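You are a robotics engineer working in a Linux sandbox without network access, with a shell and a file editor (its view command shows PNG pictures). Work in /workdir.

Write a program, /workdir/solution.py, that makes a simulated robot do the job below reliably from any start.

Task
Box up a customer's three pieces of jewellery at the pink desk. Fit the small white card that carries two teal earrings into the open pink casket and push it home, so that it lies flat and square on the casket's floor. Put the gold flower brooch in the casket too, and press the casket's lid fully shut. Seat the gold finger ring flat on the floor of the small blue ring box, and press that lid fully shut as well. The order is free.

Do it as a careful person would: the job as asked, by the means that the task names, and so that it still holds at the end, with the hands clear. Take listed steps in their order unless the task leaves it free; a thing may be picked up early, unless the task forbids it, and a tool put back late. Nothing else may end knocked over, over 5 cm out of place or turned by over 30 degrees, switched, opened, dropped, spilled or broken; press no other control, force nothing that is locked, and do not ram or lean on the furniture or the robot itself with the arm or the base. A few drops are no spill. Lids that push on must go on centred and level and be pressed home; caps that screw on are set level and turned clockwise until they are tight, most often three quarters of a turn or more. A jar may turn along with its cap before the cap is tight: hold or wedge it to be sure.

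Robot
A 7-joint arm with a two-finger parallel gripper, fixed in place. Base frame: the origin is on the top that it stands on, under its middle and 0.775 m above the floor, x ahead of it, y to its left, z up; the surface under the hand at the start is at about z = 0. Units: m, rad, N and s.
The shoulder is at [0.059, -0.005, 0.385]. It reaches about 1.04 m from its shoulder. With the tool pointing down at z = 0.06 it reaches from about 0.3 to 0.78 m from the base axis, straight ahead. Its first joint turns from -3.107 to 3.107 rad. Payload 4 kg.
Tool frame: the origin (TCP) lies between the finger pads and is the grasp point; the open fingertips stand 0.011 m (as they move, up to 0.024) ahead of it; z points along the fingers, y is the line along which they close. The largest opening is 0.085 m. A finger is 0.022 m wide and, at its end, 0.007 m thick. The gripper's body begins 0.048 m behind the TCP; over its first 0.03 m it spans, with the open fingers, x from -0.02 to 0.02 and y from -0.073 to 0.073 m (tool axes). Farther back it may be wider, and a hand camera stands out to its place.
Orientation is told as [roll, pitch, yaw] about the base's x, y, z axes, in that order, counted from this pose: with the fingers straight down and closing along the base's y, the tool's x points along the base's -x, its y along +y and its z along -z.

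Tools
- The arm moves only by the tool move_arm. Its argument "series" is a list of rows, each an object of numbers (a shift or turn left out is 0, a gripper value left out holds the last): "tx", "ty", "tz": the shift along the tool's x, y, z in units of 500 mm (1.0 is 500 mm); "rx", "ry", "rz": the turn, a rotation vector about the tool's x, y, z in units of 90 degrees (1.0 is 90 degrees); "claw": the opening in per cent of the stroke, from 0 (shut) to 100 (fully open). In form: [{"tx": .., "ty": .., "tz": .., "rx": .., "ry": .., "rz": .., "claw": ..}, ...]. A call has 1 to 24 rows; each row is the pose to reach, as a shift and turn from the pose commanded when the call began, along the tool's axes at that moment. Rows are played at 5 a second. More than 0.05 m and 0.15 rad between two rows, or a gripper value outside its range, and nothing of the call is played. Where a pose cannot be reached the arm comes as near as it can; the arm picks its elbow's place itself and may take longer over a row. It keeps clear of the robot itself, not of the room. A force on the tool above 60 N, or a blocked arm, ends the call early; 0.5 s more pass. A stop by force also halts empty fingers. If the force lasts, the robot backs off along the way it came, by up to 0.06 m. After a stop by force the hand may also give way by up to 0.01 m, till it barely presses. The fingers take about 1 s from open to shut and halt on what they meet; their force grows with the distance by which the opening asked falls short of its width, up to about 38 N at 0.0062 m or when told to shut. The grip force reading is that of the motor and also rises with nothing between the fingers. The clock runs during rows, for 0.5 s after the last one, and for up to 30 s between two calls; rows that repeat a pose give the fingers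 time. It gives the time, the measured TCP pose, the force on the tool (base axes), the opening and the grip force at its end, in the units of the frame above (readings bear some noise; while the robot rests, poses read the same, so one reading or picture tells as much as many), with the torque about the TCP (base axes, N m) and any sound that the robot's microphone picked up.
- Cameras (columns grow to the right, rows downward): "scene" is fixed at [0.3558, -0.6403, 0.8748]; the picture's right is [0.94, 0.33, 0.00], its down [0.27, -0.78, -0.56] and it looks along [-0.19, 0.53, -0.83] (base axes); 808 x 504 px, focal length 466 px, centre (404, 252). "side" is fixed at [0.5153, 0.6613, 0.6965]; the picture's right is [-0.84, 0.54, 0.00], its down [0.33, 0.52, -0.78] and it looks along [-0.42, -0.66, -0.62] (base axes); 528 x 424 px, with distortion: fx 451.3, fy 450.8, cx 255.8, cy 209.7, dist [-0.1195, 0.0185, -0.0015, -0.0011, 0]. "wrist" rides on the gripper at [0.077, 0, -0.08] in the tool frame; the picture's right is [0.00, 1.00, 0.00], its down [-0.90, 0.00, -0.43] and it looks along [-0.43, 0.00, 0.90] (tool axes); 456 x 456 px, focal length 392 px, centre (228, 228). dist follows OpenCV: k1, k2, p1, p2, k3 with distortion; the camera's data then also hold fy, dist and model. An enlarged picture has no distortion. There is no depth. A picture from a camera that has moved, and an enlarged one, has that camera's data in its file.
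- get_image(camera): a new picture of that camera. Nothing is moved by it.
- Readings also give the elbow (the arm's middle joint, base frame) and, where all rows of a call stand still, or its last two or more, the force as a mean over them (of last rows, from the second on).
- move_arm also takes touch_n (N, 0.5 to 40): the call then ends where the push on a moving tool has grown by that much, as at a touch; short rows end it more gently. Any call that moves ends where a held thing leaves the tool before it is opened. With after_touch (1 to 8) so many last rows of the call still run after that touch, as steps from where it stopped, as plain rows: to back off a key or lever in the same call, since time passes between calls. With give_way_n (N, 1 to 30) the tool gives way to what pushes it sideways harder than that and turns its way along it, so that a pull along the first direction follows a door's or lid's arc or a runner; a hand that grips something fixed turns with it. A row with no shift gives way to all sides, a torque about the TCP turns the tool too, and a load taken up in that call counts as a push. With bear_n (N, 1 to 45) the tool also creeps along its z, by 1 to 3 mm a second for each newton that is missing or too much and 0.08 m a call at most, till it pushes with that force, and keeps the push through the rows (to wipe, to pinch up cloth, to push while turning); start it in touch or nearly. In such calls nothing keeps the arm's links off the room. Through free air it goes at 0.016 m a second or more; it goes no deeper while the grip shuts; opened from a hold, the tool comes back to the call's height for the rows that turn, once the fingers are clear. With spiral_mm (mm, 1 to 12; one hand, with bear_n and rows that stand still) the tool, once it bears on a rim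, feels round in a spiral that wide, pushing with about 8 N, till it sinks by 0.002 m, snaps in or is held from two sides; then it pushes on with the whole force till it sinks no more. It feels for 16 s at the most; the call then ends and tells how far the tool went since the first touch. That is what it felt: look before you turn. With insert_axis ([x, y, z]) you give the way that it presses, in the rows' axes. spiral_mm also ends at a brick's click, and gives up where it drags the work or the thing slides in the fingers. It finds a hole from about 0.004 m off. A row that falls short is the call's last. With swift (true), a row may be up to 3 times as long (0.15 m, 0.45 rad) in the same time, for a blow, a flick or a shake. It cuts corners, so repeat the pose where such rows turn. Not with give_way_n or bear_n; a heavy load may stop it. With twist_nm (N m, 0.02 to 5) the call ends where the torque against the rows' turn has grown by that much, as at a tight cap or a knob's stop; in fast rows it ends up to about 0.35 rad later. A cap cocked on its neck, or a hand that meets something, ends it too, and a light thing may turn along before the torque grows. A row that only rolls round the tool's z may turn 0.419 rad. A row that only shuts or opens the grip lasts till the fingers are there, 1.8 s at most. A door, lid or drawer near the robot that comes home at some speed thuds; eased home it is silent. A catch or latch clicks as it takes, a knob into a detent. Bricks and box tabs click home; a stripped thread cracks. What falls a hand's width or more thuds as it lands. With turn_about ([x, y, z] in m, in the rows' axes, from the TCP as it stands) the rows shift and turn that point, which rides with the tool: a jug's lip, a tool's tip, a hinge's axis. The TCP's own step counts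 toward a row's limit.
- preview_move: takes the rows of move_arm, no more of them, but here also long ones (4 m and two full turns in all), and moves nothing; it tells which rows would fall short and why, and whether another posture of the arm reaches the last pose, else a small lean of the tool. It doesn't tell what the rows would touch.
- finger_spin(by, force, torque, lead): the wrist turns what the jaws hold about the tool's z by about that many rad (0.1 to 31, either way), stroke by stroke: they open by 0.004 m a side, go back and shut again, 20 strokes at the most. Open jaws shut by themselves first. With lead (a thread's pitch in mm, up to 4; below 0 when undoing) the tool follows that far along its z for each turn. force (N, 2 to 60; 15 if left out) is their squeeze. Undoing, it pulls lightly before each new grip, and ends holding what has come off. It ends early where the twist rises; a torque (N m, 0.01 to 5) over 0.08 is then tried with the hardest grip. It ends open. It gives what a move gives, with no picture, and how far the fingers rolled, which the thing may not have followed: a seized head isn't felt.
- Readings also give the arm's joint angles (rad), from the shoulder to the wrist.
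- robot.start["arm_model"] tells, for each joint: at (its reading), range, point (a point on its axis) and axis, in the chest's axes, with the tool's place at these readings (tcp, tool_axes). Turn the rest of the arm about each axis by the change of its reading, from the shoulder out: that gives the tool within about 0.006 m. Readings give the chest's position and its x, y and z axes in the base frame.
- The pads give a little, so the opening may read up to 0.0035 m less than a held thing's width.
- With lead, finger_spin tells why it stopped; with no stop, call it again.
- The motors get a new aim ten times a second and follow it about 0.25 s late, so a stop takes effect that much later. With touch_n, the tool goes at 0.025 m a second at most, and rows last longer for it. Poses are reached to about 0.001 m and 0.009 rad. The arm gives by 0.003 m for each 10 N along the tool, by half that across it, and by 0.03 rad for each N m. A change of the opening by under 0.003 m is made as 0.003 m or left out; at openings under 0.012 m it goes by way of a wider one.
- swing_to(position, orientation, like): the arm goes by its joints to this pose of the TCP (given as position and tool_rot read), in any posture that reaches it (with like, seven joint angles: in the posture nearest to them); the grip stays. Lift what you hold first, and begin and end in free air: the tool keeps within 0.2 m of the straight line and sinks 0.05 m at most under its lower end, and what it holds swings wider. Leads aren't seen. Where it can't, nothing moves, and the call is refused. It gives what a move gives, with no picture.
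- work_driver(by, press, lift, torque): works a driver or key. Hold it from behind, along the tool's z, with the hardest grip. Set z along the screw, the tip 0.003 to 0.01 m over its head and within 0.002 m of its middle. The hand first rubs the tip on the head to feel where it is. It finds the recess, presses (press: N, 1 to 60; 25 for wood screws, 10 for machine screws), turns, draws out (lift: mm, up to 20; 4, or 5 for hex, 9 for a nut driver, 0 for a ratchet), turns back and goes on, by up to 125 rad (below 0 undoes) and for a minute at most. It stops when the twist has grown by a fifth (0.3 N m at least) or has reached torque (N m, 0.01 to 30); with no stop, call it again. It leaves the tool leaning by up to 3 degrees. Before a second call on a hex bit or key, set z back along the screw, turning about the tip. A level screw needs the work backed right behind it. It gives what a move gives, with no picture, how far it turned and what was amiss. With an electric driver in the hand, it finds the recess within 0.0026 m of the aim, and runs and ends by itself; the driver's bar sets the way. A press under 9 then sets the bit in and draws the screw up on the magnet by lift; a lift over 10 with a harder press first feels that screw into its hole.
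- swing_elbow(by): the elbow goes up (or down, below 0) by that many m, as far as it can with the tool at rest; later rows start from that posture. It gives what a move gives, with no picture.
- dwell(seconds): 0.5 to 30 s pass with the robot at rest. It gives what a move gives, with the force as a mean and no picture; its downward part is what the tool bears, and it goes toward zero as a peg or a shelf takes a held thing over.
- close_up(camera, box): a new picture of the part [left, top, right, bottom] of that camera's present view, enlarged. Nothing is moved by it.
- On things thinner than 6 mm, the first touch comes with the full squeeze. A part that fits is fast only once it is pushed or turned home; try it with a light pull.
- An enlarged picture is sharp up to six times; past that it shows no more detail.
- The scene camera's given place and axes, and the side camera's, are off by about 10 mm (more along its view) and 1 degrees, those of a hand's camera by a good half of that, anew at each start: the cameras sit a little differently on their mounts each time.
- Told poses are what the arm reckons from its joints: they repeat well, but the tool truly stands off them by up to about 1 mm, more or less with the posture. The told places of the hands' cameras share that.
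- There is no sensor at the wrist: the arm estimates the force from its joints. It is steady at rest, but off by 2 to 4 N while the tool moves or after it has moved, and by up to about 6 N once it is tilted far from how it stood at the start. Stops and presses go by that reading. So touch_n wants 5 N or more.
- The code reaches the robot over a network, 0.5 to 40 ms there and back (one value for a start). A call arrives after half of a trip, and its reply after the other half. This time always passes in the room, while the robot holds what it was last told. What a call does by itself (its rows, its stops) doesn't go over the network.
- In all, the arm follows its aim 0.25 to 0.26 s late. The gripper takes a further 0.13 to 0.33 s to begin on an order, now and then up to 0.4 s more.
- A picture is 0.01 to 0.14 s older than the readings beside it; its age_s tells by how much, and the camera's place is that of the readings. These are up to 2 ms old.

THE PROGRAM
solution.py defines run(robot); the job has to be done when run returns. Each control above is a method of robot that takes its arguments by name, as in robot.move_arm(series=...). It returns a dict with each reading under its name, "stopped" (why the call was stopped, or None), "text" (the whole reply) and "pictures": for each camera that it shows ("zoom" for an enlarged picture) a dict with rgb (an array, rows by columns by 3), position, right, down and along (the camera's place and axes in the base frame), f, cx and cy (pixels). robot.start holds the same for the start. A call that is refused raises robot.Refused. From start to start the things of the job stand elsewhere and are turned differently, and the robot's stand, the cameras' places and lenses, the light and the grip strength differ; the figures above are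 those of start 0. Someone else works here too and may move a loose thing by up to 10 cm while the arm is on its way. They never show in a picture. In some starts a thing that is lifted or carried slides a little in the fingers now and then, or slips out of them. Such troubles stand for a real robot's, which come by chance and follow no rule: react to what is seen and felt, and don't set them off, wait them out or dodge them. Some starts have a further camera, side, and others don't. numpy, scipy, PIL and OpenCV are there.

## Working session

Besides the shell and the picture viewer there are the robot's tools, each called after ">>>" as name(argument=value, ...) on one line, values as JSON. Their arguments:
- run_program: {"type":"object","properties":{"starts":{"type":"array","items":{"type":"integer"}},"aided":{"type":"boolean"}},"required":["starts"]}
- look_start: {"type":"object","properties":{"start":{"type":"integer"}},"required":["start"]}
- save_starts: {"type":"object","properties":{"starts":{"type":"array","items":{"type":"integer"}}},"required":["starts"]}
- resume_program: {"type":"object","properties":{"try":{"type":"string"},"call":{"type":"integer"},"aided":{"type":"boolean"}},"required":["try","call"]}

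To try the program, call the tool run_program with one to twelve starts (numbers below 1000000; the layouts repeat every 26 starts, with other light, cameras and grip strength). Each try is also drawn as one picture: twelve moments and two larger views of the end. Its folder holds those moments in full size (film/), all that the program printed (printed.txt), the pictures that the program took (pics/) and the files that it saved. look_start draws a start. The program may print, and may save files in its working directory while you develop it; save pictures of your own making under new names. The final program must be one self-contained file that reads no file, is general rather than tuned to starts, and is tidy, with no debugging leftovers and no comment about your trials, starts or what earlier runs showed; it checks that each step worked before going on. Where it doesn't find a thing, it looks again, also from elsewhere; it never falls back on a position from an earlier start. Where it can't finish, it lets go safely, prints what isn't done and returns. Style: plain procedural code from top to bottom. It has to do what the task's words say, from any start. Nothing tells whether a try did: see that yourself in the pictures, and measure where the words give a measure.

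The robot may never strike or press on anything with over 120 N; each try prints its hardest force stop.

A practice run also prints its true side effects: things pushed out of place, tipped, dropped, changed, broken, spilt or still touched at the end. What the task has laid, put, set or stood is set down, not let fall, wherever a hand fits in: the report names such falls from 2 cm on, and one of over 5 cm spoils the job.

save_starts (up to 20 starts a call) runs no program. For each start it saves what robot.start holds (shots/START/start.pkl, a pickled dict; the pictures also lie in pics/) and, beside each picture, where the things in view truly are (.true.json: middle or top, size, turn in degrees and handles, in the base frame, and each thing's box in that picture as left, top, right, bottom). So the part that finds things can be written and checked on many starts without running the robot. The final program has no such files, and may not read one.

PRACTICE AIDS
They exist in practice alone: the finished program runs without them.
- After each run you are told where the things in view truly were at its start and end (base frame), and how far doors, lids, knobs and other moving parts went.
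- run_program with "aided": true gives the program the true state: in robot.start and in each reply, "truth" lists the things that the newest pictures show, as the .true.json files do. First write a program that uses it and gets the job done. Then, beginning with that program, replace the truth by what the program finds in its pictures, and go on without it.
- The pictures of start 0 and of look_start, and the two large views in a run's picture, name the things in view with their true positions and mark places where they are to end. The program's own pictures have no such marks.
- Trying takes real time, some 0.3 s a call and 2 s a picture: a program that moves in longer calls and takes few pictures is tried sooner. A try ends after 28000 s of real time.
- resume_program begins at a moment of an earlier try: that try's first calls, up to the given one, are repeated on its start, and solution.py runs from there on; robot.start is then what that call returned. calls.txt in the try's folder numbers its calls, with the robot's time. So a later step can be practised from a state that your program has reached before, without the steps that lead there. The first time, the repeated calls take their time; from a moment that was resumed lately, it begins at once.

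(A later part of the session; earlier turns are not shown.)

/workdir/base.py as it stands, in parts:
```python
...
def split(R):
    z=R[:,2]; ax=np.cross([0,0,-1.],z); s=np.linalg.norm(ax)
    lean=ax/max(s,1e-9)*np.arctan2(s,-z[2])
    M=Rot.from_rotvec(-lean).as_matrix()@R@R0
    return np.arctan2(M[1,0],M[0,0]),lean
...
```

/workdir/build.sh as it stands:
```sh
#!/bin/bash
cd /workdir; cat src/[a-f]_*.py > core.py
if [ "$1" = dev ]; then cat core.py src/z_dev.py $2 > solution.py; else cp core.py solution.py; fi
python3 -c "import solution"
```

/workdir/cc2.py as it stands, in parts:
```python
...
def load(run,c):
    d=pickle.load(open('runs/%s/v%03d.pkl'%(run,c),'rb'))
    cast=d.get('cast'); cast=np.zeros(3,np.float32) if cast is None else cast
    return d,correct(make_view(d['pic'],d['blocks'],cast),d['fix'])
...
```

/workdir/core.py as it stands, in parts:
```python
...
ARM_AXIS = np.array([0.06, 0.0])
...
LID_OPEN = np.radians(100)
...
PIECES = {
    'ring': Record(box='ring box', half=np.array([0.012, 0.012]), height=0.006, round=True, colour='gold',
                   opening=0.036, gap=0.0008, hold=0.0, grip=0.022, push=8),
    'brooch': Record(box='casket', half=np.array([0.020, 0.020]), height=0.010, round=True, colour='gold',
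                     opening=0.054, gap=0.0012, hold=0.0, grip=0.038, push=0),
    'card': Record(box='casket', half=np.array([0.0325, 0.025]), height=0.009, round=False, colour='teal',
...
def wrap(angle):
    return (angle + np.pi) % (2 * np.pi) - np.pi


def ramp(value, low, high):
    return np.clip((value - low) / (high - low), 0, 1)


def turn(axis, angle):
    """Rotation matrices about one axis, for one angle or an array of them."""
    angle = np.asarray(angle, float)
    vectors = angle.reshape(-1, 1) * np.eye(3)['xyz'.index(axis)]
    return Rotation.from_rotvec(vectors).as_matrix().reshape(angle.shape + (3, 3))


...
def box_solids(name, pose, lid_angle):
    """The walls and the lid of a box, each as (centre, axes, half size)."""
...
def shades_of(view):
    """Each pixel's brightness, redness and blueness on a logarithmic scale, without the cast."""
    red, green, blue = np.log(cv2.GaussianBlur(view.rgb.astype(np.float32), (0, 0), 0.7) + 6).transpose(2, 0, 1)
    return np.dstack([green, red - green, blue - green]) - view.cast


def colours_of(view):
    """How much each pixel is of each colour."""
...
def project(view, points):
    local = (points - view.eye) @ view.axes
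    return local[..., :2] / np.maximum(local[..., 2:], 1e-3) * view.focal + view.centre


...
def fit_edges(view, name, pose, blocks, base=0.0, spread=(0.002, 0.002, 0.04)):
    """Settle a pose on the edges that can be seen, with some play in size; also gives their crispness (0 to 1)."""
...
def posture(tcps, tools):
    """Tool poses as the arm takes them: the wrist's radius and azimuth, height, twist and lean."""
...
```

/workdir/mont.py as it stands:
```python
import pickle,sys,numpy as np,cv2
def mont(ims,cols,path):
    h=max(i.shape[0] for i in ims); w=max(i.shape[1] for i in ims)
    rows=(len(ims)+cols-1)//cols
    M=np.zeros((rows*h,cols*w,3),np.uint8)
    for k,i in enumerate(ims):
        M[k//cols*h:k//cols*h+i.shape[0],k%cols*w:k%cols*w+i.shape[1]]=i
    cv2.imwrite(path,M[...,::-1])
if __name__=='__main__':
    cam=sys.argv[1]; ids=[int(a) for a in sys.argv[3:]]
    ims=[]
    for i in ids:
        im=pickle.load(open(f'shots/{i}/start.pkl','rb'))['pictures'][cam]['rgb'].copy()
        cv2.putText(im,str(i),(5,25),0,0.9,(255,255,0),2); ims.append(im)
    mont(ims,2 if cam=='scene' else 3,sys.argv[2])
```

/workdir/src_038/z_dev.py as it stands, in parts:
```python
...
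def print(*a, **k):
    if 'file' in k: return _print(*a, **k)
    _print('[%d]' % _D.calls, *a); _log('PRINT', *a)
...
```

```bash
cd /workdir && cat runs/041_start8/printed.txt | head -30; awk '$1>=60 && $1<=175' runs/041_start8/log.txt | grep -v 'scan\|edges\|preview' | sed -e 's/  */ /g' -e 's/ F \[[^]]*\]//' | cut -c1-190 | head -130
```

```text
[76] pack: the ring slipped out of the fingers
[97] pack: the ring slipped out of the fingers
[157] pack: the arm fell short of its way
[161] pack: the arm fell short of its way
[165] pack: the arm fell short of its way
[169] pack: the arm fell short of its way
[173] pack: the arm fell short of its way
[177] pack: the arm fell short of its way
[181] pack: the arm fell short of its way
[185] pack: the arm fell short of its way
[189] pack: the arm fell short of its way
[193] pack: the arm fell short of its way
[197] pack: the arm fell short of its way
[201] pack: the arm fell short of its way
[206] pack: the arm fell short of its way
[210] pack: the arm fell short of its way
[214] pack: the arm fell short of its way
[218] pack: the arm fell short of its way
[222] pack: the arm fell short of its way
[226] pack: the arm fell short of its way
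[232] pack: the arm fell short of its way
[236] pack: the arm fell short of its way
[240] pack: the arm fell short of its way
[244] pack: the arm fell short of its way
[248] pack: the arm fell short of its way
[252] pack: the arm fell short of its way
[256] pack: the arm fell short of its way
[260] pack: the arm fell short of its way
[264] pack: the arm fell short of its way
[268] pack: the arm fell short of its way
 60 88.1 move 7 [ 0.1855 -0.2267 0.2193] w 0.0705 q [-1.29 0.21 -0.02 2.4 -0.34 0.53 1.74] 
 61 90.4 move 9 [ 0.2085 -0.2211 0.0909] w 0.0705 q [-1.43 0.73 -0.33 2.5 -0.52 -0.1 1.87] 
 62 91.7 move 1 [ 0.2081 -0.2217 0.091 ] w 0.0365 q [-1.43 0.73 -0.33 2.5 -0.52 -0.1 1.86] 
 64 92.5 move 1 [ 0.2097 -0.2221 0.0902] w 0.0365 q [-1.44 0.73 -0.35 2.5 -0.51 -0.12 1.87] 
 65 95.4 move 12 {'touch_n': 8} [ 0.2188 -0.2207 0.0325] w 0.0365 q [-1.44 0.98 -0.4 2.47 -0.5 -0.34 1.87] 
 66 98.2 move 12 {'touch_n': 6} [ 0.2199 -0.2201 0.0246] w 0.0365 q [-1.44 1.01 -0.4 2.47 -0.48 -0.37 1.86] stopped in row 11: the force on the tool changed by as much as was ask 
 67 98.9 move 1 [ 0.2205 -0.2208 0.0266] w 0.0365 q [-1.44 1. -0.4 2.47 -0.48 -0.35 1.86] 
 68 100.2 move 1 [ 0.2205 -0.2207 0.0266] w 0.0236 q [-1.44 1. -0.4 2.47 -0.48 -0.35 1.86] 
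 69 101.5 move 4 [ 0.2149 -0.2215 0.0565] w 0.0236 q [-1.45 0.88 -0.39 2.49 -0.49 -0.25 1.86] 
 69 101.5 >> place ring
 69 101.5 choose 4.14 own 0.60 crowd [0. 0.58 0. ] head -45 pitch 10 roll -0 r 0.340 az -26 tw -19
 70 101.5 way [ 0.207 -0.223 0.102] [ 0.205 -0.219 0.102] [ 0.307 -0.232 0.102] [ 0.399 -0.185 0.102] [ 0.403 -0.19 0.069]
 71 103.3 move 2 [ 0.2069 -0.2225 0.1014] w 0.0236 q [-1.44 0.68 -0.32 2.5 -0.5 -0.05 1.86] 
 72 106.6 move 14 [ 0.307 -0.2315 0.1012] w 0.0236 q [-0.94 0.69 -0.33 2.38 -1.3 -0.28 0.99] 
 73 107.9 move 4 [ 0.3822 -0.1963 0.1025] w 0.0236 q [-0.76 0.7 -0.33 2.26 -1.69 -0.26 1.45] 
 73 107.9 HARNESS drop ring -0.29917535340194834 (np.float64(0.07590037613278167), array([ 0.382 , -0.196 , -0.7829]))
 74 109.0 move 1 [ 0.3822 -0.1963 0.1024] w 0.0355 q [-0.76 0.7 -0.33 2.26 -1.69 -0.26 1.45] 
 75 110.0 move 2 [ 0.3825 -0.1965 0.1225] w 0.0355 q [-0.83 0.66 -0.43 2.25 -1.87 -0.32 1.63] 
 76 111.6 move 1 [ 0.3825 -0.1965 0.1224] w 0.0 q [-0.83 0.66 -0.43 2.25 -1.87 -0.32 1.63] 
 76 111.6 PRINT pack: the ring slipped out of the fingers
 76 111.6 >> back_off
 76 111.6 >> recover ring
 76 111.6 >> find ring
 76 111.6 choose 0.00 own 0.00 crowd [0.] head -45 pitch 15 roll -0 r 0.250 az -24 tw -21
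 77 112.7 move 3 [ 0.3709 -0.1848 0.2127] w 0.0 q [-1.12 0.47 -0.82 2.22 -2.32 -0.57 2.04] 
 78 114.1 swin 0 {'by': 0.3} [ 0.371 -0.1847 0.2122] w 0.0 q [-0.86 0.38 -0.46 2.22 -2.62 -0.46 2.35] 
 79 115.0 move 2 [ 0.344 -0.1583 0.2333] w 0.0 q [-0.81 0.23 -0.45 2.37 -2.58 -0.38 2.23] 
 81 115.0 choose 0.36 own 0.36 crowd [0.] head -31 pitch 5 roll -12 r 0.360 az -12 tw -19
 82 116.4 move 3 [ 0.4028 -0.1421 0.2452] w 0.0 q [-0.61 0.42 -0.53 2.03 -2.56 -0.85 2.31] 
 84 116.4 >> lies_well ring
 86 116.4 >> pick ring
 86 116.4 choose 3.08 own 2.88 crowd [0. 0.03] head -50 pitch 15 roll -0 r 0.309 az -26 tw -24
 88 118.5 move 4 [ 0.3595 -0.1591 0.2171] w 0.0 q [-0.67 0.3 -0.36 2.35 -2.42 -0.36 1.95] 
 89 120.6 move 8 [ 0.3792 -0.1824 0.1011] w 0.0 q [-0.05 0.73 0.52 2.38 -2.15 0.26 1.68] 
 90 121.9 move 1 [ 0.3791 -0.1823 0.102 ] w 0.0268 q [-0.05 0.72 0.51 2.38 -2.15 0.26 1.68] 
 92 122.6 move 1 [ 0.3776 -0.1792 0.1013] w 0.0268 q [-0.03 0.73 0.52 2.39 -2.16 0.27 1.68] 
 93 125.5 move 12 {'touch_n': 8} [ 0.387 -0.1904 0.046 ] w 0.0268 q [-0.02 0.94 0.58 2.34 -2.3 0.44 1.77] 
 94 128.5 move 13 {'touch_n': 6} [ 0.3885 -0.1918 0.0378] w 0.0268 q [-0.03 0.97 0.57 2.33 -2.29 0.44 1.76] stopped in row 12: the force on the tool changed by as much as was ask 
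 95 129.2 move 1 [ 0.3885 -0.1933 0.0388] w 0.0268 q [-0.02 0.97 0.58 2.33 -2.31 0.46 1.77] 
 96 130.5 move 1 [ 0.3885 -0.1933 0.0389] w 0.0236 q [-0.02 0.97 0.58 2.33 -2.31 0.46 1.77] 
 97 131.8 move 4 [ 0.3835 -0.187 0.069 ] w 0.0061 q [-0.02 0.86 0.57 2.37 -2.24 0.38 1.72] 
 97 131.8 PRINT pack: the ring slipped out of the fingers
 97 131.8 >> back_off
 98 133.3 move 5 {'touch_n': 15} [ 0.3833 -0.1866 0.0889] w 0.0061 q [-0.04 0.78 0.54 2.37 -2.17 0.3 1.68] 
 99 135.8 move 6 {'touch_n': 15} [ 0.3747 -0.1771 0.1373] w 0.0061 q [-0.18 0.56 0.32 2.39 -1.99 0.06 1.53] 
 99 135.8 >> recover ring
 99 135.8 >> find ring
 99 135.8 choose 0.02 own 0.00 crowd [0.] head -60 pitch 15 roll -0 r 0.266 az -15 tw -45
100 137.2 move 3 [ 0.3602 -0.1601 0.2201] w 0.0061 q [-0.68 0.29 -0.36 2.34 -2.46 -0.38 1.98] 
101 138.1 move 2 [ 0.356 -0.1393 0.2328] w 0.0061 q [-0.58 0.25 -0.36 2.33 -2.53 -0.48 1.8 ] 
102 138.8 move 1 [ 0.3559 -0.1395 0.2338] w 0.0061 q [-0.57 0.24 -0.35 2.33 -2.52 -0.47 1.79] 
104 138.8 choose 0.08 own 0.00 crowd [0.] head 240 pitch 15 roll -0 r 0.269 az -3 tw -117
105 141.3 move 9 [ 0.2889 -0.0841 0.2562] w 0.0061 q [-0.3 0.19 -0.29 2.28 -2.76 -0.85 0.78] 
106 142.0 move 1 [ 0.2891 -0.0841 0.2573] w 0.0061 q [-0.31 0.18 -0.29 2.28 -2.77 -0.85 0.8 ] 
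108 142.0 choose 0.19 own 0.19 crowd [0.] head -78 pitch 15 roll -12 r 0.318 az 38 tw -115
109 144.1 move 7 [0.2662 0.1066 0.2276] w 0.0061 q [ 0.2 0.42 -0.61 2.19 -2.72 -0.97 0.7 ] 
110 144.8 move 1 [0.2667 0.1042 0.2284] w 0.0061 q [ 0.19 0.42 -0.61 2.19 -2.72 -0.98 0.71] 
112 144.8 choose 0.00 own 0.00 crowd [0.] head 270 pitch 15 roll -0 r 0.331 az 21 tw -111
113 147.1 move 4 [0.3678 0.0407 0.2325] w 0.0061 q [ 0. 0.38 -0.47 2.14 -2.6 -0.85 0.71] 
115 147.1 >> lay_flat ring
115 147.1 >> sight_askew ring
115 147.1 choose 0.00 own 0.00 crowd [0.] head 240 pitch 15 roll -0 r 0.396 az -10 tw -110
116 148.9 move 6 [ 0.4098 -0.1406 0.2236] w 0.0061 q [-0.37 0.48 -0.25 1.95 -2.67 -0.87 0.85] 
117 149.6 move 1 [ 0.4097 -0.1389 0.2222] w 0.0061 q [-0.36 0.49 -0.25 1.96 -2.66 -0.88 0.84] 
118 150.3 move 1 [ 0.4104 -0.1394 0.2233] w 0.0061 q [-0.37 0.49 -0.25 1.95 -2.67 -0.87 0.85] 
119 150.3 choose 0.48 own 0.48 crowd [0.] head 270 pitch 35 roll -0 r 0.341 az 19 tw -109
120 152.2 move 6 [ 0.3827 -0.0471 0.2204] w 0.0061 q [ 0.18 0.53 -0.27 2.15 -2.28 -0.99 0.47] 
121 153.3 move 3 [ 0.3823 -0.0658 0.1927] w 0.0061 q [ 0.16 0.58 -0.23 2.2 -2.19 -0.89 0.4 ] 
122 153.3 choose 0.49 own 0.48 crowd [0.] head 210 pitch -5 roll -0 r 0.352 az -37 tw -113
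123 154.8 move 1 [ 0.3833 -0.0478 0.2193] w 0.0061 q [ 0.17 0.52 -0.27 2.15 -2.28 -0.98 0.47] 
124 157.7 move 11 [ 0.3665 -0.196 0.23 ] w 0.0061 q [-0.99 0.41 -0.46 2.06 -2.98 -0.67 0.96] 
125 157.7 >> find ring
125 157.7 choose 0.00 own 0.00 crowd [0.] head 240 pitch 15 roll -0 r 0.396 az -10 tw -110
126 159.7 move 6 [ 0.41 -0.1389 0.2331] w 0.0061 q [-0.53 0.5 -0.48 1.94 -2.56 -0.95 0.74] 
128 159.7 choose 0.00 own 0.00 crowd [0.] head -75 pitch 15 roll -0 r 0.368 az 30 tw -105
129 162.3 move 8 [0.4001 0.1065 0.2339] w 0.0061 q [-0.02 0.52 -0.74 2.01 -2.43 -0.98 0.69] 
130 163.0 move 1 [0.4004 0.1056 0.2327] w 0.0061 q [-0.01 0.52 -0.73 2.02 -2.42 -0.98 0.67] 
132 163.0 choose 0.43 own 0.42 crowd [0.] head 269 pitch 5 roll -12 r 0.477 az 11 tw -102
133 164.6 move 4 [0.4645 0.0663 0.234 ] w 0.0061 q [-0.25 0.72 -0.73 1.65 -2.66 -1.21 0.93] 
135 164.6 choose 0.10 own 0.00 crowd [0.] head 30 pitch 15 roll -0 r 0.371 az 16 tw 14
136 165.7 move 2 [0.474 0.0704 0.2804] w 0.0061 q [-0.26 0.67 -0.76 1.55 -2.7 -1.34 0.97] 
137 170.0 move 19 [0.4735 0.1391 0.2798] w 0.0061 q [-0.59 0.72 -1.36 1.97 -2.17 -0.93 2.46] 
138 172.0 swin 0 {'by': 0.3} [0.4735 0.1387 0.2795] w 0.0061 q [-0.31 0.41 -0.78 1.98 -2.71 -0.64 2.95] 
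139 172.9 move 2 [0.4847 0.1451 0.2328] w 0.0061 q [-0.26 0.53 -0.76 2.01 -2.49 -0.55 2.75] 
141 172.9 choose 0.26 own 0.19 crowd [0.] head 78 pitch 15 roll 12 r 0.273 az -25 tw 101
141 172.9 >> unwind
142 174.0 move 2 [0.4738 0.1388 0.28 ] w 0.0061 q [-0.45 0.49 -1.01 1.97 -2.51 -0.71 2.77] 
143 175.3 swin 0 {'by': 0.3} [0.474 0.1385 0.28 ] w 0.0061 q [-0.3 0.4 -0.76 1.98 -2.73 -0.64 2.97] 
144 176.4 move 3 [0.4027 0.1014 0.2801] w 0.0061 q [-0.67 0.24 -1.1 2.28 -2.57 -0.46 2.8 ] 
145 177.1 move 1 [0.4108 0.1048 0.2595] w 0.0061 q [-0.53 0.3 -0.98 2.3 -2.38 -0.41 2.62] 
146 178.2 swin 0 {'by': 0.3} [0.4108 0.1049 0.2599] w 0.0061 q [-0.41 0.25 -0.81 2.3 -2.55 -0.36 2.79] 
147 179.1 swin 0 {'by': 0.3} [0.4109 0.1048 0.2598] w 0.0061 q [-0.41 0.25 -0.81 2.3 -2.55 -0.36 2.79] 
148 181.4 move 9 [ 0.2671 -0.022 0.2288] w 0.0061 q [-1.07 1.65 -2.23 2.31 -2.21 -1.83 3.06] 
149 182.2 swin 0 {'by': 0.3} [ 0.2672 -0.022 0.2288] w 0.0061 q [-1.07 1.64 -2.23 2.31 -2.21 -1.83 3.06] 
150 183.1 swin 0 {'by': 0.3} [ 0.2671 -0.0219 0.2288] w 0.0061 q [-1.07 1.64 -2.23 2.31 -2.21 -1.83 3.06] 
151 183.9 swin 0 {'by': 0.3} [ 0.2672 -0.0219 0.2288] w 0.0061 q [-1.07 1.64 -2.23 2.31 -2.21 -1.83 3.06] 
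153 183.9 choose 0.12 own 0.12 crowd [0.] head 60 pitch 25 roll -0 r 0.311 az -43 tw 103
153 183.9 >> unwind
154 184.9 swin 0 {'by': 0.3} [ 0.2671 -0.0219 0.2288] w 0.0061 q [-1.07 1.64 -2.23 2.31 -2.21 -1.83 3.06] 
155 185.7 swin 0 {'by': 0.3} [ 0.2671 -0.0219 0.2288] w 0.0061 q [-1.07 1.64 -2.23 2.31 -2.21 -1.83 3.06] 
156 186.8 move 6 [ 0.3178 -0.0737 0.2733] w 0.0061 q [-1. 1.55 -2.4 2.24 -2.14 -2.05 3.06] 
157 187.6 swin 0 {'by': 0.3} [ 0.3177 -0.0738 0.2732] w 0.0061 q [-1. 1.55 -2.4 2.24 -2.14 -2.05 3.06] 
157 187.6 PRINT pack: the arm fell short of its way
157 187.6 >> back_off
157 187.6 >> unwind
158 188.4 swin 0 {'by': 0.3} [ 0.3177 -0.0738 0.2732] w 0.0061 q [-1. 1.55 -2.4 2.24 -2.14 -2.05 3.06] 
159 189.2 swin 0 {'by': 0.3} [ 0.3177 -0.0738 0.2732] w 0.0061 q [-1. 1.55 -2.4 2.24 -2.14 -2.05 3.06] 
160 189.9 move 4 [ 0.3189 -0.0751 0.2751] w 0.0061 q [-1. 1.54 -2.4 2.23 -2.14 -2.05 3.06] 
161 190.8 swin 0 {'by': 0.3} [ 0.3189 -0.0751 0.2751] w 0.0061 q [-1. 1.54 -2.4 2.23 -2.14 -2.05 3.06] 
161 190.8 PRINT pack: the arm fell short of its way
161 190.8 >> recover ring
161 190.8 >> find ring
161 190.8 choose 0.00 own 0.00 crowd [0.] head 45 pitch 15 roll -0 r 0.362 az -51 tw 96
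161 190.8 >> unwind
162 191.6 swin 0 {'by': 0.3} [ 0.3189 -0.0751 0.2751] w 0.0061 q [-1. 1.54 -2.4 2.23 -2.14 -2.05 3.06] 
163 192.4 swin 0 {'by': 0.3} [ 0.3189 -0.0751 0.2751] w 0.0061 q [-1. 1.54 -2.4 2.23 -2.14 -2.05 3.06] 
164 193.1 move 4 [ 0.3208 -0.0757 0.2772] w 0.0061 q [-1. 1.53 -2.4 2.24 -2.14 -2.05 3.05] 
165 193.9 swin 0 {'by': 0.3} [ 0.3208 -0.0757 0.2771] w 0.0061 q [-1. 1.53 -2.4 2.24 -2.14 -2.05 3.05] 
165 193.9 PRINT pack: the arm fell short of its way
165 193.9 >> back_off
165 193.9 >> unwind
166 194.7 swin 0 {'by': 0.3} [ 0.3208 -0.0757 0.2771] w 0.0061 q [-1. 1.53 -2.4 2.24 -2.14 -2.05 3.05] 
167 195.5 swin 0 {'by': 0.3} [ 0.3208 -0.0757 0.2771] w 0.0061 q [-1. 1.53 -2.4 2.24 -2.14 -2.05 3.05] 
168 196.2 move 4 [ 0.3229 -0.0779 0.2791] w 0.0061 q [-1. 1.52 -2.4 2.23 -2.13 -2.06 3.06] 
169 197.0 swin 0 {'by': 0.3} [ 0.3229 -0.0779 0.2791] w 0.0061 q [-1. 1.52 -2.4 2.23 -2.13 -2.06 3.06] 
169 197.0 PRINT pack: the arm fell short of its way
169 197.0 >> recover ring
169 197.0 >> find ring
169 197.0 choose 0.00 own 0.00 crowd [0.] head 45 pitch 15 roll -0 r 0.362 az -51 tw 96
169 197.0 >> unwind
```

```bash
cd /workdir && python3 -c "
import pickle,glob
f=sorted(glob.glob('shots/*/start.pkl'))
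for g in f[:2]:
    s=pickle.load(open(g,'rb')); print(g,[k for k in s]); print(s['arm_model']); print(s['chest position'], s['chest axes'], s['position'], s['tool_rot'], s['joint angles'])
"; grep -c '>> unwind' runs/03[2-9]*/log.txt runs/04*/log.txt runs/02[3-4]*/log.txt 2>/dev/null | tr '\n' ' '
```

```text
shots/0/start.pkl ['stopped', 'text', 'time', 'position', 'tool_rot', 'ft_force', 'moment', 'gripper_width', 'grasp_force', 'joint angles', 'elbow', 'chest position', 'chest axes', 'pictures', 'arm_model']
{'at': [-0.27559, 0.48712, 0.46705, 1.40045, -0.22026, 1.30586, -2.38778], 'range': [[-3.05433, 3.05433], [-2.19911, 2.19911], [-3.05433, 3.05433], [0.03491, 2.53073], [-3.05433, 3.05433], [-2.04204, 2.04204], [-3.05433, 3.05433]], 'point': [[0.06, 0.0, -0.1283], [0.0585, -0.0052, 0.0], [0.1516, -0.0381, 0.1859], [0.2503, -0.0601, 0.3705], [0.401, -0.193, 0.3145], [0.4757, -0.2628, 0.2868], [0.4758, -0.2626, 0.1193]], 'axis': [[0.0, 0.0, 1.0], [0.2721, 0.9623, 0.0], [-0.4505, 0.1274, -0.8837], [0.6259, 0.7509, -0.2108], [-0.7038, 0.6603, 0.2621], [0.6842, 0.7293, 0.0001], [0.0001, -0.0002, 1.0]], 'slides': [False, False, False, False, False, False, False], 'tcp': [0.4758, -0.2626, -0.0227], 'tool_axes': [[-1.0, -0.0004, 0.0001], [-0.0004, 1.0, 0.0002], [-0.0001, 0.0002, -1.0]]}
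[-0.0001, 0.0, 0.3848] [[1.0, 0.0002, 0.0], [-0.0002, 1.0, 0.0], [0.0, 0.0, 1.0]] [0.476, -0.2624, 0.362] [0.0, 0.0, 0.0] [-0.276, 0.487, 0.468, 1.4, -0.22, 1.306, -2.388]
shots/1/start.pkl ['stopped', 'text', 'time', 'position', 'tool_rot', 'ft_force', 'moment', 'gripper_width', 'grasp_force', 'joint angles', 'elbow', 'chest position', 'chest axes', 'pictures', 'arm_model']
{'at': [-2.02598, 0.53337, 0.05812, 1.57219, -0.03473, 1.0369, -1.04877], 'range': [[-3.05433, 3.05433], [-2.19911, 2.19911], [-3.05433, 3.05433], [0.03491, 2.53073], [-3.05433, 3.05433], [-2.04204, 2.04204], [-3.05433, 3.05433]], 'point': [[0.06, 0.0, -0.1283], [0.0552, 0.0024, 0.0], [0.0024, -0.0909, 0.1812], [-0.039, -0.1901, 0.3622], [-0.123, -0.3486, 0.2559], [-0.1684, -0.4278, 0.2021], [-0.1682, -0.4279, 0.0346]], 'axis': [[0.0, 0.0, 1.0], [0.8982, -0.4396, 0.0], [0.2235, 0.4567, -0.8611], [0.8747, -0.4838, -0.0295], [0.4298, 0.746, 0.5087], [0.8664, -0.4994, 0.0004], [-0.0003, 0.0003, 1.0]], 'slides': [False, False, False, False, False, False, False], 'tcp': [-0.1681, -0.4279, -0.1074], 'tool_axes': [[-1.0, 0.0008, -0.0003], [0.0008, 1.0, -0.0003], [0.0003, -0.0003, -1.0]]}
[-0.0, -0.0, 0.3847] [[1.0, -0.0004, 0.0], [0.0004, 1.0, 0.0], [0.0, 0.0, 1.0]] [-0.1683, -0.428, 0.2773] [0.0, 0.0, -0.002] [-2.026, 0.534, 0.058, 1.573, -0.035, 1.037, -1.049]
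runs/032_start109/log.txt:0 runs/032_start114/log.txt:0 runs/032_start119/log.txt:0 runs/032_start120/log.txt:0 runs/032_start129/log.txt:0 runs/032_start20/log.txt:0 runs/032_start23/log.txt:1 runs/032_start9/log.txt:1 runs/033_start23/log.txt:0 runs/034_start110/log.txt:0 runs/035_start110/log.txt:1 runs/036_start23/log.txt:0 runs/037_start1/log.txt:0 runs/037_start109/log.txt:0 runs/037_start114/log.txt:0 runs/037_start14/log.txt:0 runs/037_start2/log.txt:2 runs/037_start22/log.txt:0 runs/037_start23/log.txt:1 runs/037_start8/log.txt:0 runs/039_start124/log.txt:1 runs/040_start124/log.txt:0 runs/041_start0/log.txt:1 runs/041_start1/log.txt:0 runs/041_start17/log.txt:0 runs/041_start18/log.txt:0 runs/041_start20/log.txt:1 runs/041_start3/log.txt:1 runs/041_start7/log.txt:0 runs/041_start8/log.txt:36 runs/023_start10/log.txt:1 runs/023_start14/log.txt:0 runs/023_start15/log.txt:0 runs/023_start18/log.txt:0 runs/023_start19/log.txt:0 runs/023_start20/log.txt:0 runs/023_start22/log.txt:0 runs/023_start27/log.txt:0 runs/024_start104/log.txt:0 runs/024_start105/log.txt:0 runs/024_start106/log.txt:0 runs/024_start107/log.txt:0 runs/024_start108/log.txt:1 runs/024_start109/log.txt:0 runs/024_start110/log.txt:1 runs/024_start129/log.txt:0 
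```

```bash
cd /workdir && cp -r src src_041 && cat > uw.py <<'EOF'
import pickle,glob,re,numpy as np
from core import *
s=pickle.load(open('shots/0/start.pkl','rb')); M=s['arm_model']
def arm_pose(joints):
    tcp,tool=np.array(M['tcp']),np.array(M['tool_axes']).T
    for point,axis,angle in reversed(list(zip(M['point'],M['axis'],joints-M['at']))):
        swing=Rotation.from_rotvec(np.multiply(axis,angle)).as_matrix()
        tcp,tool=point+swing@(tcp-point),swing@tool
    return tcp+s['chest position'],tool
np.set_printoptions(precision=2,suppress=True,linewidth=200)
print(arm_pose(np.array([0,0.15,0,2.2,0,0.6,0])), posture(*arm_pose(np.array([0.5,0.15,0,2.2,0,0.6,1.0]))))
seen=set()
for f in sorted(glob.glob('runs/0[2-4]*/log.txt')):
    L=open(f).read().split('\n'); flag=False; last=None
    for l in L:
        m=re.search(r'\[([^]]*)\] w .* q \[([^]]*)\]',l)
        if '>> unwind' in l: flag=True
        if m and flag:
            q=np.array(m.group(2).split(),float); p=np.array(m.group(1).split(),float)
            if "{'by'" in l and p[2]>0.22:
                flag=False
                key=(f,tuple(q.round(1)))
                if key in seen: continue
                seen.add(key)
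                tcp,tool=arm_pose(q); _,az,_,tw=posture(tcp,tool)[:4]
                plain=np.array([az,0.15,0,2.2,0,0.6,tw])
                P=[arm_pose(x) for x in np.linspace(q,plain,20)]; T=np.array([a for a,_ in P]); R=np.array([b for _,b in P])
                print(f[5:17],q,'fk err %.3f'%np.linalg.norm(tcp-p),'minz %.2f'%T[:,2].min(),'exc %.2f'%np.linalg.norm(T-T[0],axis=1).max(),'lean %.2f'%np.arccos(-R[:,2,2]).max(),'minr %.2f'%np.linalg.norm(T[:,:2]-ARM_AXIS,axis=1).min())
EOF
python3 uw.py
```

```text
(array([0.41, 0.  , 0.28]), array([[ 0.98, -0.  ,  0.19],
       [-0.  , -1.  ,  0.  ],
       [ 0.19, -0.  , -0.98]])) [ 0.29  0.5   0.28  1.    0.19 -0.  ]
023_start10/ [-0.05  0.17  0.46  2.33  2.87 -0.32 -0.56] fk err 0.003 minz 0.26 exc 0.14 lean 0.73 minr 0.35
024_start108 [-1.98  0.26 -0.83  2.3  -2.53 -0.38  2.22] fk err 0.003 minz 0.26 exc 0.14 lean 0.70 minr 0.35
024_start110 [-0.66  0.19  0.78  2.34 -0.46  0.36  0.25] fk err 0.003 minz 0.26 exc 0.02 lean 0.34 minr 0.35
030_start110 [-0.26  0.18  0.7   2.34 -0.44  0.34  1.88] fk err 0.002 minz 0.26 exc 0.03 lean 0.35 minr 0.35
030_start110 [-0.13  0.17 -0.09  2.32  0.06  0.3  -1.84] fk err 0.002 minz 0.26 exc 0.03 lean 0.35 minr 0.35
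030_start239 [-0.81  0.18 -0.26  2.32  0.18  0.31  2.49] fk err 0.004 minz 0.26 exc 0.03 lean 0.34 minr 0.35
032_start23/ [ 1.24  0.16  0.35  2.33 -0.23  0.33 -0.34] fk err 0.004 minz 0.26 exc 0.02 lean 0.34 minr 0.35
032_start9/l [-0.63  0.17 -0.18  2.32 -3.02 -0.31  2.71] fk err 0.001 minz 0.26 exc 0.14 lean 0.73 minr 0.35
035_start110 [-0.87  0.21  0.9   2.35 -0.55  0.37  1.7 ] fk err 0.005 minz 0.26 exc 0.03 lean 0.34 minr 0.35
037_start2/l [ 0.16  0.19  0.73  2.34 -0.45  0.35  0.15] fk err 0.001 minz 0.26 exc 0.03 lean 0.34 minr 0.35
037_start2/l [-1.01  0.21 -0.62  2.31 -2.72 -0.34  0.83] fk err 0.002 minz 0.26 exc 0.14 lean 0.71 minr 0.35
037_start23/ [ 2.48  0.87  1.85  2.35 -1.25  1.18  0.77] fk err 0.003 minz 0.20 exc 0.13 lean 0.36 minr 0.25
039_start124 [-0.72  0.17  0.54  2.34 -0.32  0.32  2.06] fk err 0.002 minz 0.26 exc 0.03 lean 0.35 minr 0.35
041_start0/l [-0.39  0.16  0.39  2.34 -0.25  0.32  0.98] fk err 0.005 minz 0.26 exc 0.02 lean 0.34 minr 0.35
041_start20/ [ 0.9   0.17 -0.22  2.32  0.14  0.31 -1.6 ] fk err 0.001 minz 0.26 exc 0.02 lean 0.35 minr 0.35
041_start3/l [-0.43  0.16  0.37  2.33 -0.22  0.32  0.97] fk err 0.002 minz 0.26 exc 0.03 lean 0.35 minr 0.35
041_start8/l [-0.3   0.4  -0.76  1.98 -2.73 -0.64  2.97] fk err 0.002 minz 0.28 exc 0.14 lean 0.80 minr 0.35
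041_start8/l [-1.07  1.64 -2.23  2.31 -2.21 -1.83  3.06] fk err 0.002 minz 0.18 exc 0.29 lean 0.62 minr 0.21
041_start8/l [-1.    1.55 -2.4   2.24 -2.14 -2.05  3.06] fk err 0.002 minz 0.24 exc 0.30 lean 0.73 minr 0.27
041_start8/l [-1.    1.54 -2.4   2.23 -2.14 -2.05  3.06] fk err 0.003 minz 0.24 exc 0.30 lean 0.74 minr 0.27
041_start8/l [-1.    1.53 -2.4   2.24 -2.14 -2.05  3.05] fk err 0.002 minz 0.24 exc 0.30 lean 0.74 minr 0.27
041_start8/l [-1.    1.52 -2.4   2.23 -2.13 -2.06  3.06] fk err 0.002 minz 0.24 exc 0.30 lean 0.75 minr 0.28
041_start8/l [-1.    1.5  -2.4   2.24 -2.12 -2.06  3.05] fk err 0.001 minz 0.24 exc 0.30 lean 0.75 minr 0.28
041_start8/l [-1.    1.45 -2.39  2.24 -2.08 -2.06  3.06] fk err 0.002 minz 0.25 exc 0.30 lean 0.77 minr 0.29
041_start8/l [-1.    1.44 -2.39  2.23 -2.07 -2.06  3.05] fk err 0.002 minz 0.25 exc 0.30 lean 0.78 minr 0.30
041_start8/l [-1.01  1.42 -2.38  2.24 -2.05 -2.05  3.06] fk err 0.002 minz 0.25 exc 0.30 lean 0.79 minr 0.30
041_start8/l [-0.99  1.39 -2.37  2.23 -2.   -2.06  3.06] fk err 0.001 minz 0.25 exc 0.30 lean 0.81 minr 0.32
041_start8/l [-0.99  1.38 -2.37  2.23 -1.99 -2.05  3.05] fk err 0.002 minz 0.25 exc 0.30 lean 0.82 minr 0.32
041_start8/l [-0.98  1.36 -2.36  2.22 -1.95 -2.06  3.05] fk err 0.001 minz 0.25 exc 0.30 lean 0.84 minr 0.33
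041_start8/l [-0.98  1.36 -2.36  2.22 -1.94 -2.06  3.06] fk err 0.002 minz 0.25 exc 0.30 lean 0.84 minr 0.34
041_start8/l [-0.95  1.52 -2.24  2.31 -1.71 -2.05  3.06] fk err 0.002 minz 0.23 exc 0.27 lean 0.79 minr 0.35
041_start8/l [-0.96  1.44 -2.27  2.27 -1.77 -2.04  3.06] fk err 0.003 minz 0.24 exc 0.28 lean 0.82 minr 0.35
041_start8/l [-0.95  1.41 -2.3   2.24 -1.81 -2.05  3.06] fk err 0.001 minz 0.25 exc 0.28 lean 0.84 minr 0.35
041_start8/l [-1.03  1.54 -2.28  2.3  -1.82 -2.05  3.06] fk err 0.002 minz 0.23 exc 0.27 lean 0.77 minr 0.34
```

```bash
cd /workdir && cat > oc.py <<'EOF'
import sys,pickle,glob,numpy as np
from core import *
from cc import load
np.set_printoptions(precision=1,suppress=True,linewidth=200)
run='041_start20'
for c in sorted(int(f.split('/v')[-1][:-4]) for f in glob.glob('runs/%s/v*.pkl'%run)):
    if not 243<=c<=389: continue
    d,v=load(run,c)
    if d['kind']!='close_up': continue
    t=[t for t in d['truth'] if 'casket' in t['name']]
    if not t: continue
    t=t[0]; true=np.r_[t['centre'][:2],np.radians(t['yaw']+90)]
    guess=d['last_seen']['casket'][1]
    blocks=[(np.r_[p[:2],b+0.01],turn('z',p[2]),np.r_[PIECES[n].half+0.005,0.01]) for n,(b,p) in d['last_seen'].items() if n in PIECES]
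    out=[]
    for extra in ([],blocks):
      for g in (guess,guess+[0,0,np.pi]):
        f,cr=fit_edges(v,'casket',g,v.blocks+extra+box_solids('casket',g,LID_OPEN))
        out.append('%.2f %s'%(cr,np.r_[(f-true)[:2]*1000,np.degrees(wrap(f[2]-true[2]))]))
    print(c,*out,sep=' | ')
EOF
./build.sh dev; python3 oc.py
```

```text
Traceback (most recent call last):
  File "/workdir/oc.py", line 12, in <module>
    t=t[0]; true=np.r_[t['centre'][:2],np.radians(t['yaw']+90)]
                       ~^^^^^^^^^^
KeyError: 'centre'
```

```bash
cd /workdir && sed -i "s/t\['centre'\]\[:2\]/t.get('centre',t.get('top'))[:2]/; s/if 'casket' in t\['name'\]/if t['name']=='pink trinket casket'/" oc.py && python3 oc.py
```

```text
244 | 0.62 [ 3.3 -1.2 -0.7] | 0.69 [  3.4  -1.2 179.7] | 0.80 [ 3.3 -1.2 -0.9] | 0.77 [  3.3  -1.1 179.7]
248 | 0.56 [ 3.2  0.5 -0.4] | 0.68 [  4.    1.3 179.9] | 0.85 [ 3.3  0.4 -0.2] | 0.83 [  4.1   1.3 179.9]
252 | 0.55 [ 5.8 -1.1 -0.4] | 0.60 [  5.2  -1.3 179.5] | 0.60 [ 3.8 -0.2 -0.2] | 0.63 [  5.2  -1.1 179.5]
255 | 0.62 [ 4.2 -0.7  0.3] | 0.68 [   4.    -0.8 -179.8] | 0.68 [ 4.3 -0.5  0.3] | 0.67 [   5.1    0.2 -179.7]
258 | 0.59 [ 3.6 -0.2  0.2] | 0.65 [   3.5   -0.3 -179.9] | 0.66 [3.6 0.  0.1] | 0.66 [   4.4    0.9 -179.9]
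264 | 0.48 [2.3 1.8 0.2] | 0.57 [   2.8    2.2 -179.7] | 0.67 [2.3 1.8 0.2] | 0.68 [   2.9    2.3 -179.6]
268 | 0.53 [ 3.3 -1.2 -0.1] | 0.64 [  3.2  -1.3 179.9] | 0.57 [ 3.2 -1.1 -0.5] | 0.66 [  3.1  -1.3 179.8]
272 | 0.59 [ 4.5 -1.  -4.1] | 0.46 [   1.8   -2.4 -179.8] | 0.00 [ 3.3 -1.2 -0.1] | 0.44 [   1.6   -3.3 -179.5]
276 | 0.50 [ 4.9 -0.5 -1.1] | 0.45 [  5.6   2.6 180. ] | 0.64 [ 4.  -0.1 -2.4] | 0.47 [  9.2   4.5 179.9]
280 | 0.53 [5. 0. 1.] | 0.40 [   3.5   -1.3 -179.6] | 0.60 [ 4.4 -0.2  0.2] | 0.47 [  -0.4   -8.3 -173.6]
283 | 0.60 [ 3.7 -0.7 -0.1] | 0.64 [  2.4   0.5 179.7] | 0.72 [ 3.2 -0.7 -1. ] | 0.68 [  3.1  -1.3 179.7]
287 | 0.37 [2.4 2.8 1.5] | 0.33 [   4.4    3.2 -179.4] | 0.56 [1.2 3.1 0.2] | 0.34 [   4.3    3.1 -179.8]
294 | 0.52 [ 2.2 -2.4  0.4] | 0.59 [   3.5   -1.1 -179.7] | 0.62 [ 2.2 -2.3  0.2] | 0.64 [   3.6   -1.1 -179.5]
298 | 0.35 [4.9 2.3 0. ] | 0.11 [   5.2   -4.1 -171.8] | 0.00 [ 3.3 -1.2 -0.1] | 0.08 [  3.3  -1.2 177.9]
301 | 0.58 [2.  1.5 3.8] | 0.14 [  3.1  -1.1 178.9] | 0.56 [ 0.1 -1.4  8.6] | 0.14 [   3.2   -1.2 -178.2]
305 | 0.57 [ 1.9 -0.5  0.2] | 0.59 [   1.5   -0.9 -179.8] | 0.71 [ 2.  -0.4  0.4] | 0.73 [  -0.2   -2.8 -179.3]
309 | 0.39 [ 2.4 -1.5  0.9] | 0.47 [  2.1  -1.2 179.9] | 0.50 [ 2.1 -1.   0. ] | 0.61 [  1.9  -1.  179.7]
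314 | 0.56 [3.  0.  0.5] | 0.62 [   2.7   -0.4 -179.6] | 0.65 [2.9 0.5 0.1] | 0.65 [   2.3   -0.3 -179.9]
318 | 0.53 [ 3.7 -1.3  0.2] | 0.61 [   4.9    0.  -180. ] | 0.55 [ 4.4 -0.6 -0.1] | 0.61 [   5.     0.  -179.9]
321 | 0.00 [ 3.3 -1.2 -0.1] | 0.00 [  3.3  -1.2 179.9] | 0.00 [ 3.3 -1.2 -0.1] | 0.00 [  3.3  -1.2 179.9]
324 | 0.00 [ 3.3 -1.2 -0.1] | 0.00 [  3.3  -1.2 179.9] | 0.00 [ 3.3 -1.2 -0.1] | 0.00 [  3.3  -1.2 179.9]
328 | 0.00 [ 3.3 -1.2 -0.1] | 0.00 [  3.3  -1.2 179.9] | 0.00 [ 3.3 -1.2 -0.1] | 0.00 [  3.3  -1.2 179.9]
333 | 0.00 [ 3.3 -1.2 -0.1] | 0.00 [  3.3  -1.2 179.9] | 0.00 [ 3.3 -1.2 -0.1] | 0.00 [  3.3  -1.2 179.9]
336 | 0.63 [ 0.5 -1.7  0.2] | 0.66 [   1.3   -0.9 -179.9] | 0.70 [ 0.5 -1.5  0.2] | 0.67 [   1.3   -0.7 -180. ]
340 | 0.55 [2.5 0.1 0.3] | 0.66 [  1.4  -0.7 179.7] | 0.80 [2.5 0.2 0.3] | 0.79 [  1.4  -0.7 179.8]
344 | 0.57 [ 4.1 -0.9  0.1] | 0.64 [   5.4    0.4 -179.7] | 0.60 [ 4.7 -0.1 -0.1] | 0.64 [   5.6    0.6 -179.8]
349 | 0.44 [ 1.4 -1.4  0.1] | 0.56 [   1.2   -1.7 -179.9] | 0.56 [ 0.1 -2.8  0. ] | 0.60 [   1.2   -1.6 -179.9]
353 | 0.53 [ 3.3  0.2 -0.3] | 0.48 [  4.6   3.3 179.8] | 0.00 [ 3.3 -1.2 -0.1] | 0.41 [  4.7   3.5 179.9]
357 | 0.45 [ 2.7  0.7 -0.1] | 0.23 [   1.7   -0.3 -177.8] | 0.00 [ 3.3 -1.2 -0.1] | 0.14 [  1.9   0.5 179.5]
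361 | 0.51 [ 4.4 -0.1 -0.4] | 0.57 [  3.6  -0.8 179.2] | 0.60 [ 3.7 -1.3 -1.7] | 0.62 [   3.5   -0.  -179.9]
366 | 0.62 [ 3.5 -1.2 -0.2] | 0.69 [  3.4  -1.2 179.9] | 0.81 [ 3.3 -1.2 -0.6] | 0.77 [  3.3  -1.2 179.8]
371 | 0.56 [ 3.3  0.5 -0.5] | 0.67 [  4.1   1.3 179.7] | 0.85 [ 3.4  0.4 -0.2] | 0.82 [  4.3   1.4 179.8]
376 | 0.57 [ 5.1 -1.1 -0.3] | 0.62 [  4.6  -0.7 179.9] | 0.61 [ 4.3 -1.2 -1.5] | 0.62 [  4.6  -0.6 179.8]
381 | 0.62 [ 4.6 -1.5  0.2] | 0.67 [   4.3   -1.9 -179.9] | 0.63 [ 4.2 -0.3  0.2] | 0.65 [   5.2    0.9 -179.8]
384 | 0.58 [ 3.6 -1.   0. ] | 0.67 [   3.    -1.6 -179.7] | 0.66 [ 3.4 -1.  -0. ] | 0.68 [  2.8  -1.5 179.9]
389 | 0.57 [-0.6 -1.1  0.3] | 0.69 [   0.1    0.6 -180. ] | 0.62 [-0.5 -0.9  0.3] | 0.68 [  -0.     0.3 -179.5]
```

```bash
cd /workdir && cat > tl.py <<'EOF'
import sys,pickle,glob,numpy as np
from core import *
from cc import load
ims=[]
for c in (222,226,228):
    d,v=load('041_start1',c); col=colours_of(v)
    p=project(v,np.array([[0.082,-0.255,0.03]]))[0].astype(int); s=np.s_[p[1]-60:p[1]+60,p[0]-60:p[0]+60]
    sh=shades_of(v)[s]; print(c,'min red',np.sort(sh[...,1].ravel())[[0,10,30,60,100]].round(2), v.cast)
    row=[v.rgb[s]]+[np.dstack([(255*x[s]).astype(np.uint8)]*3) for x in (col['teal'],col['pale'],ramp(-shades_of(v)[...,1],-0.1,0.1))]
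    ims.append(cv2.resize(np.hstack(row),None,fx=2.5,fy=2.5,interpolation=0))
cv2.imwrite('v/a.png',np.vstack(ims)[...,::-1])
EOF
python3 tl.py
```

```text
222 min red [-0.21 -0.18 -0.14 -0.08  0.02] [ 0.04714394  0.01928303 -0.04410469]
226 min red [-0.43 -0.41 -0.38 -0.34 -0.28] [ 0.04714394  0.01928303 -0.04410469]
228 min red [-0.17 -0.14 -0.11 -0.07 -0.02] [ 0.04714394  0.01928303 -0.04410469]
```

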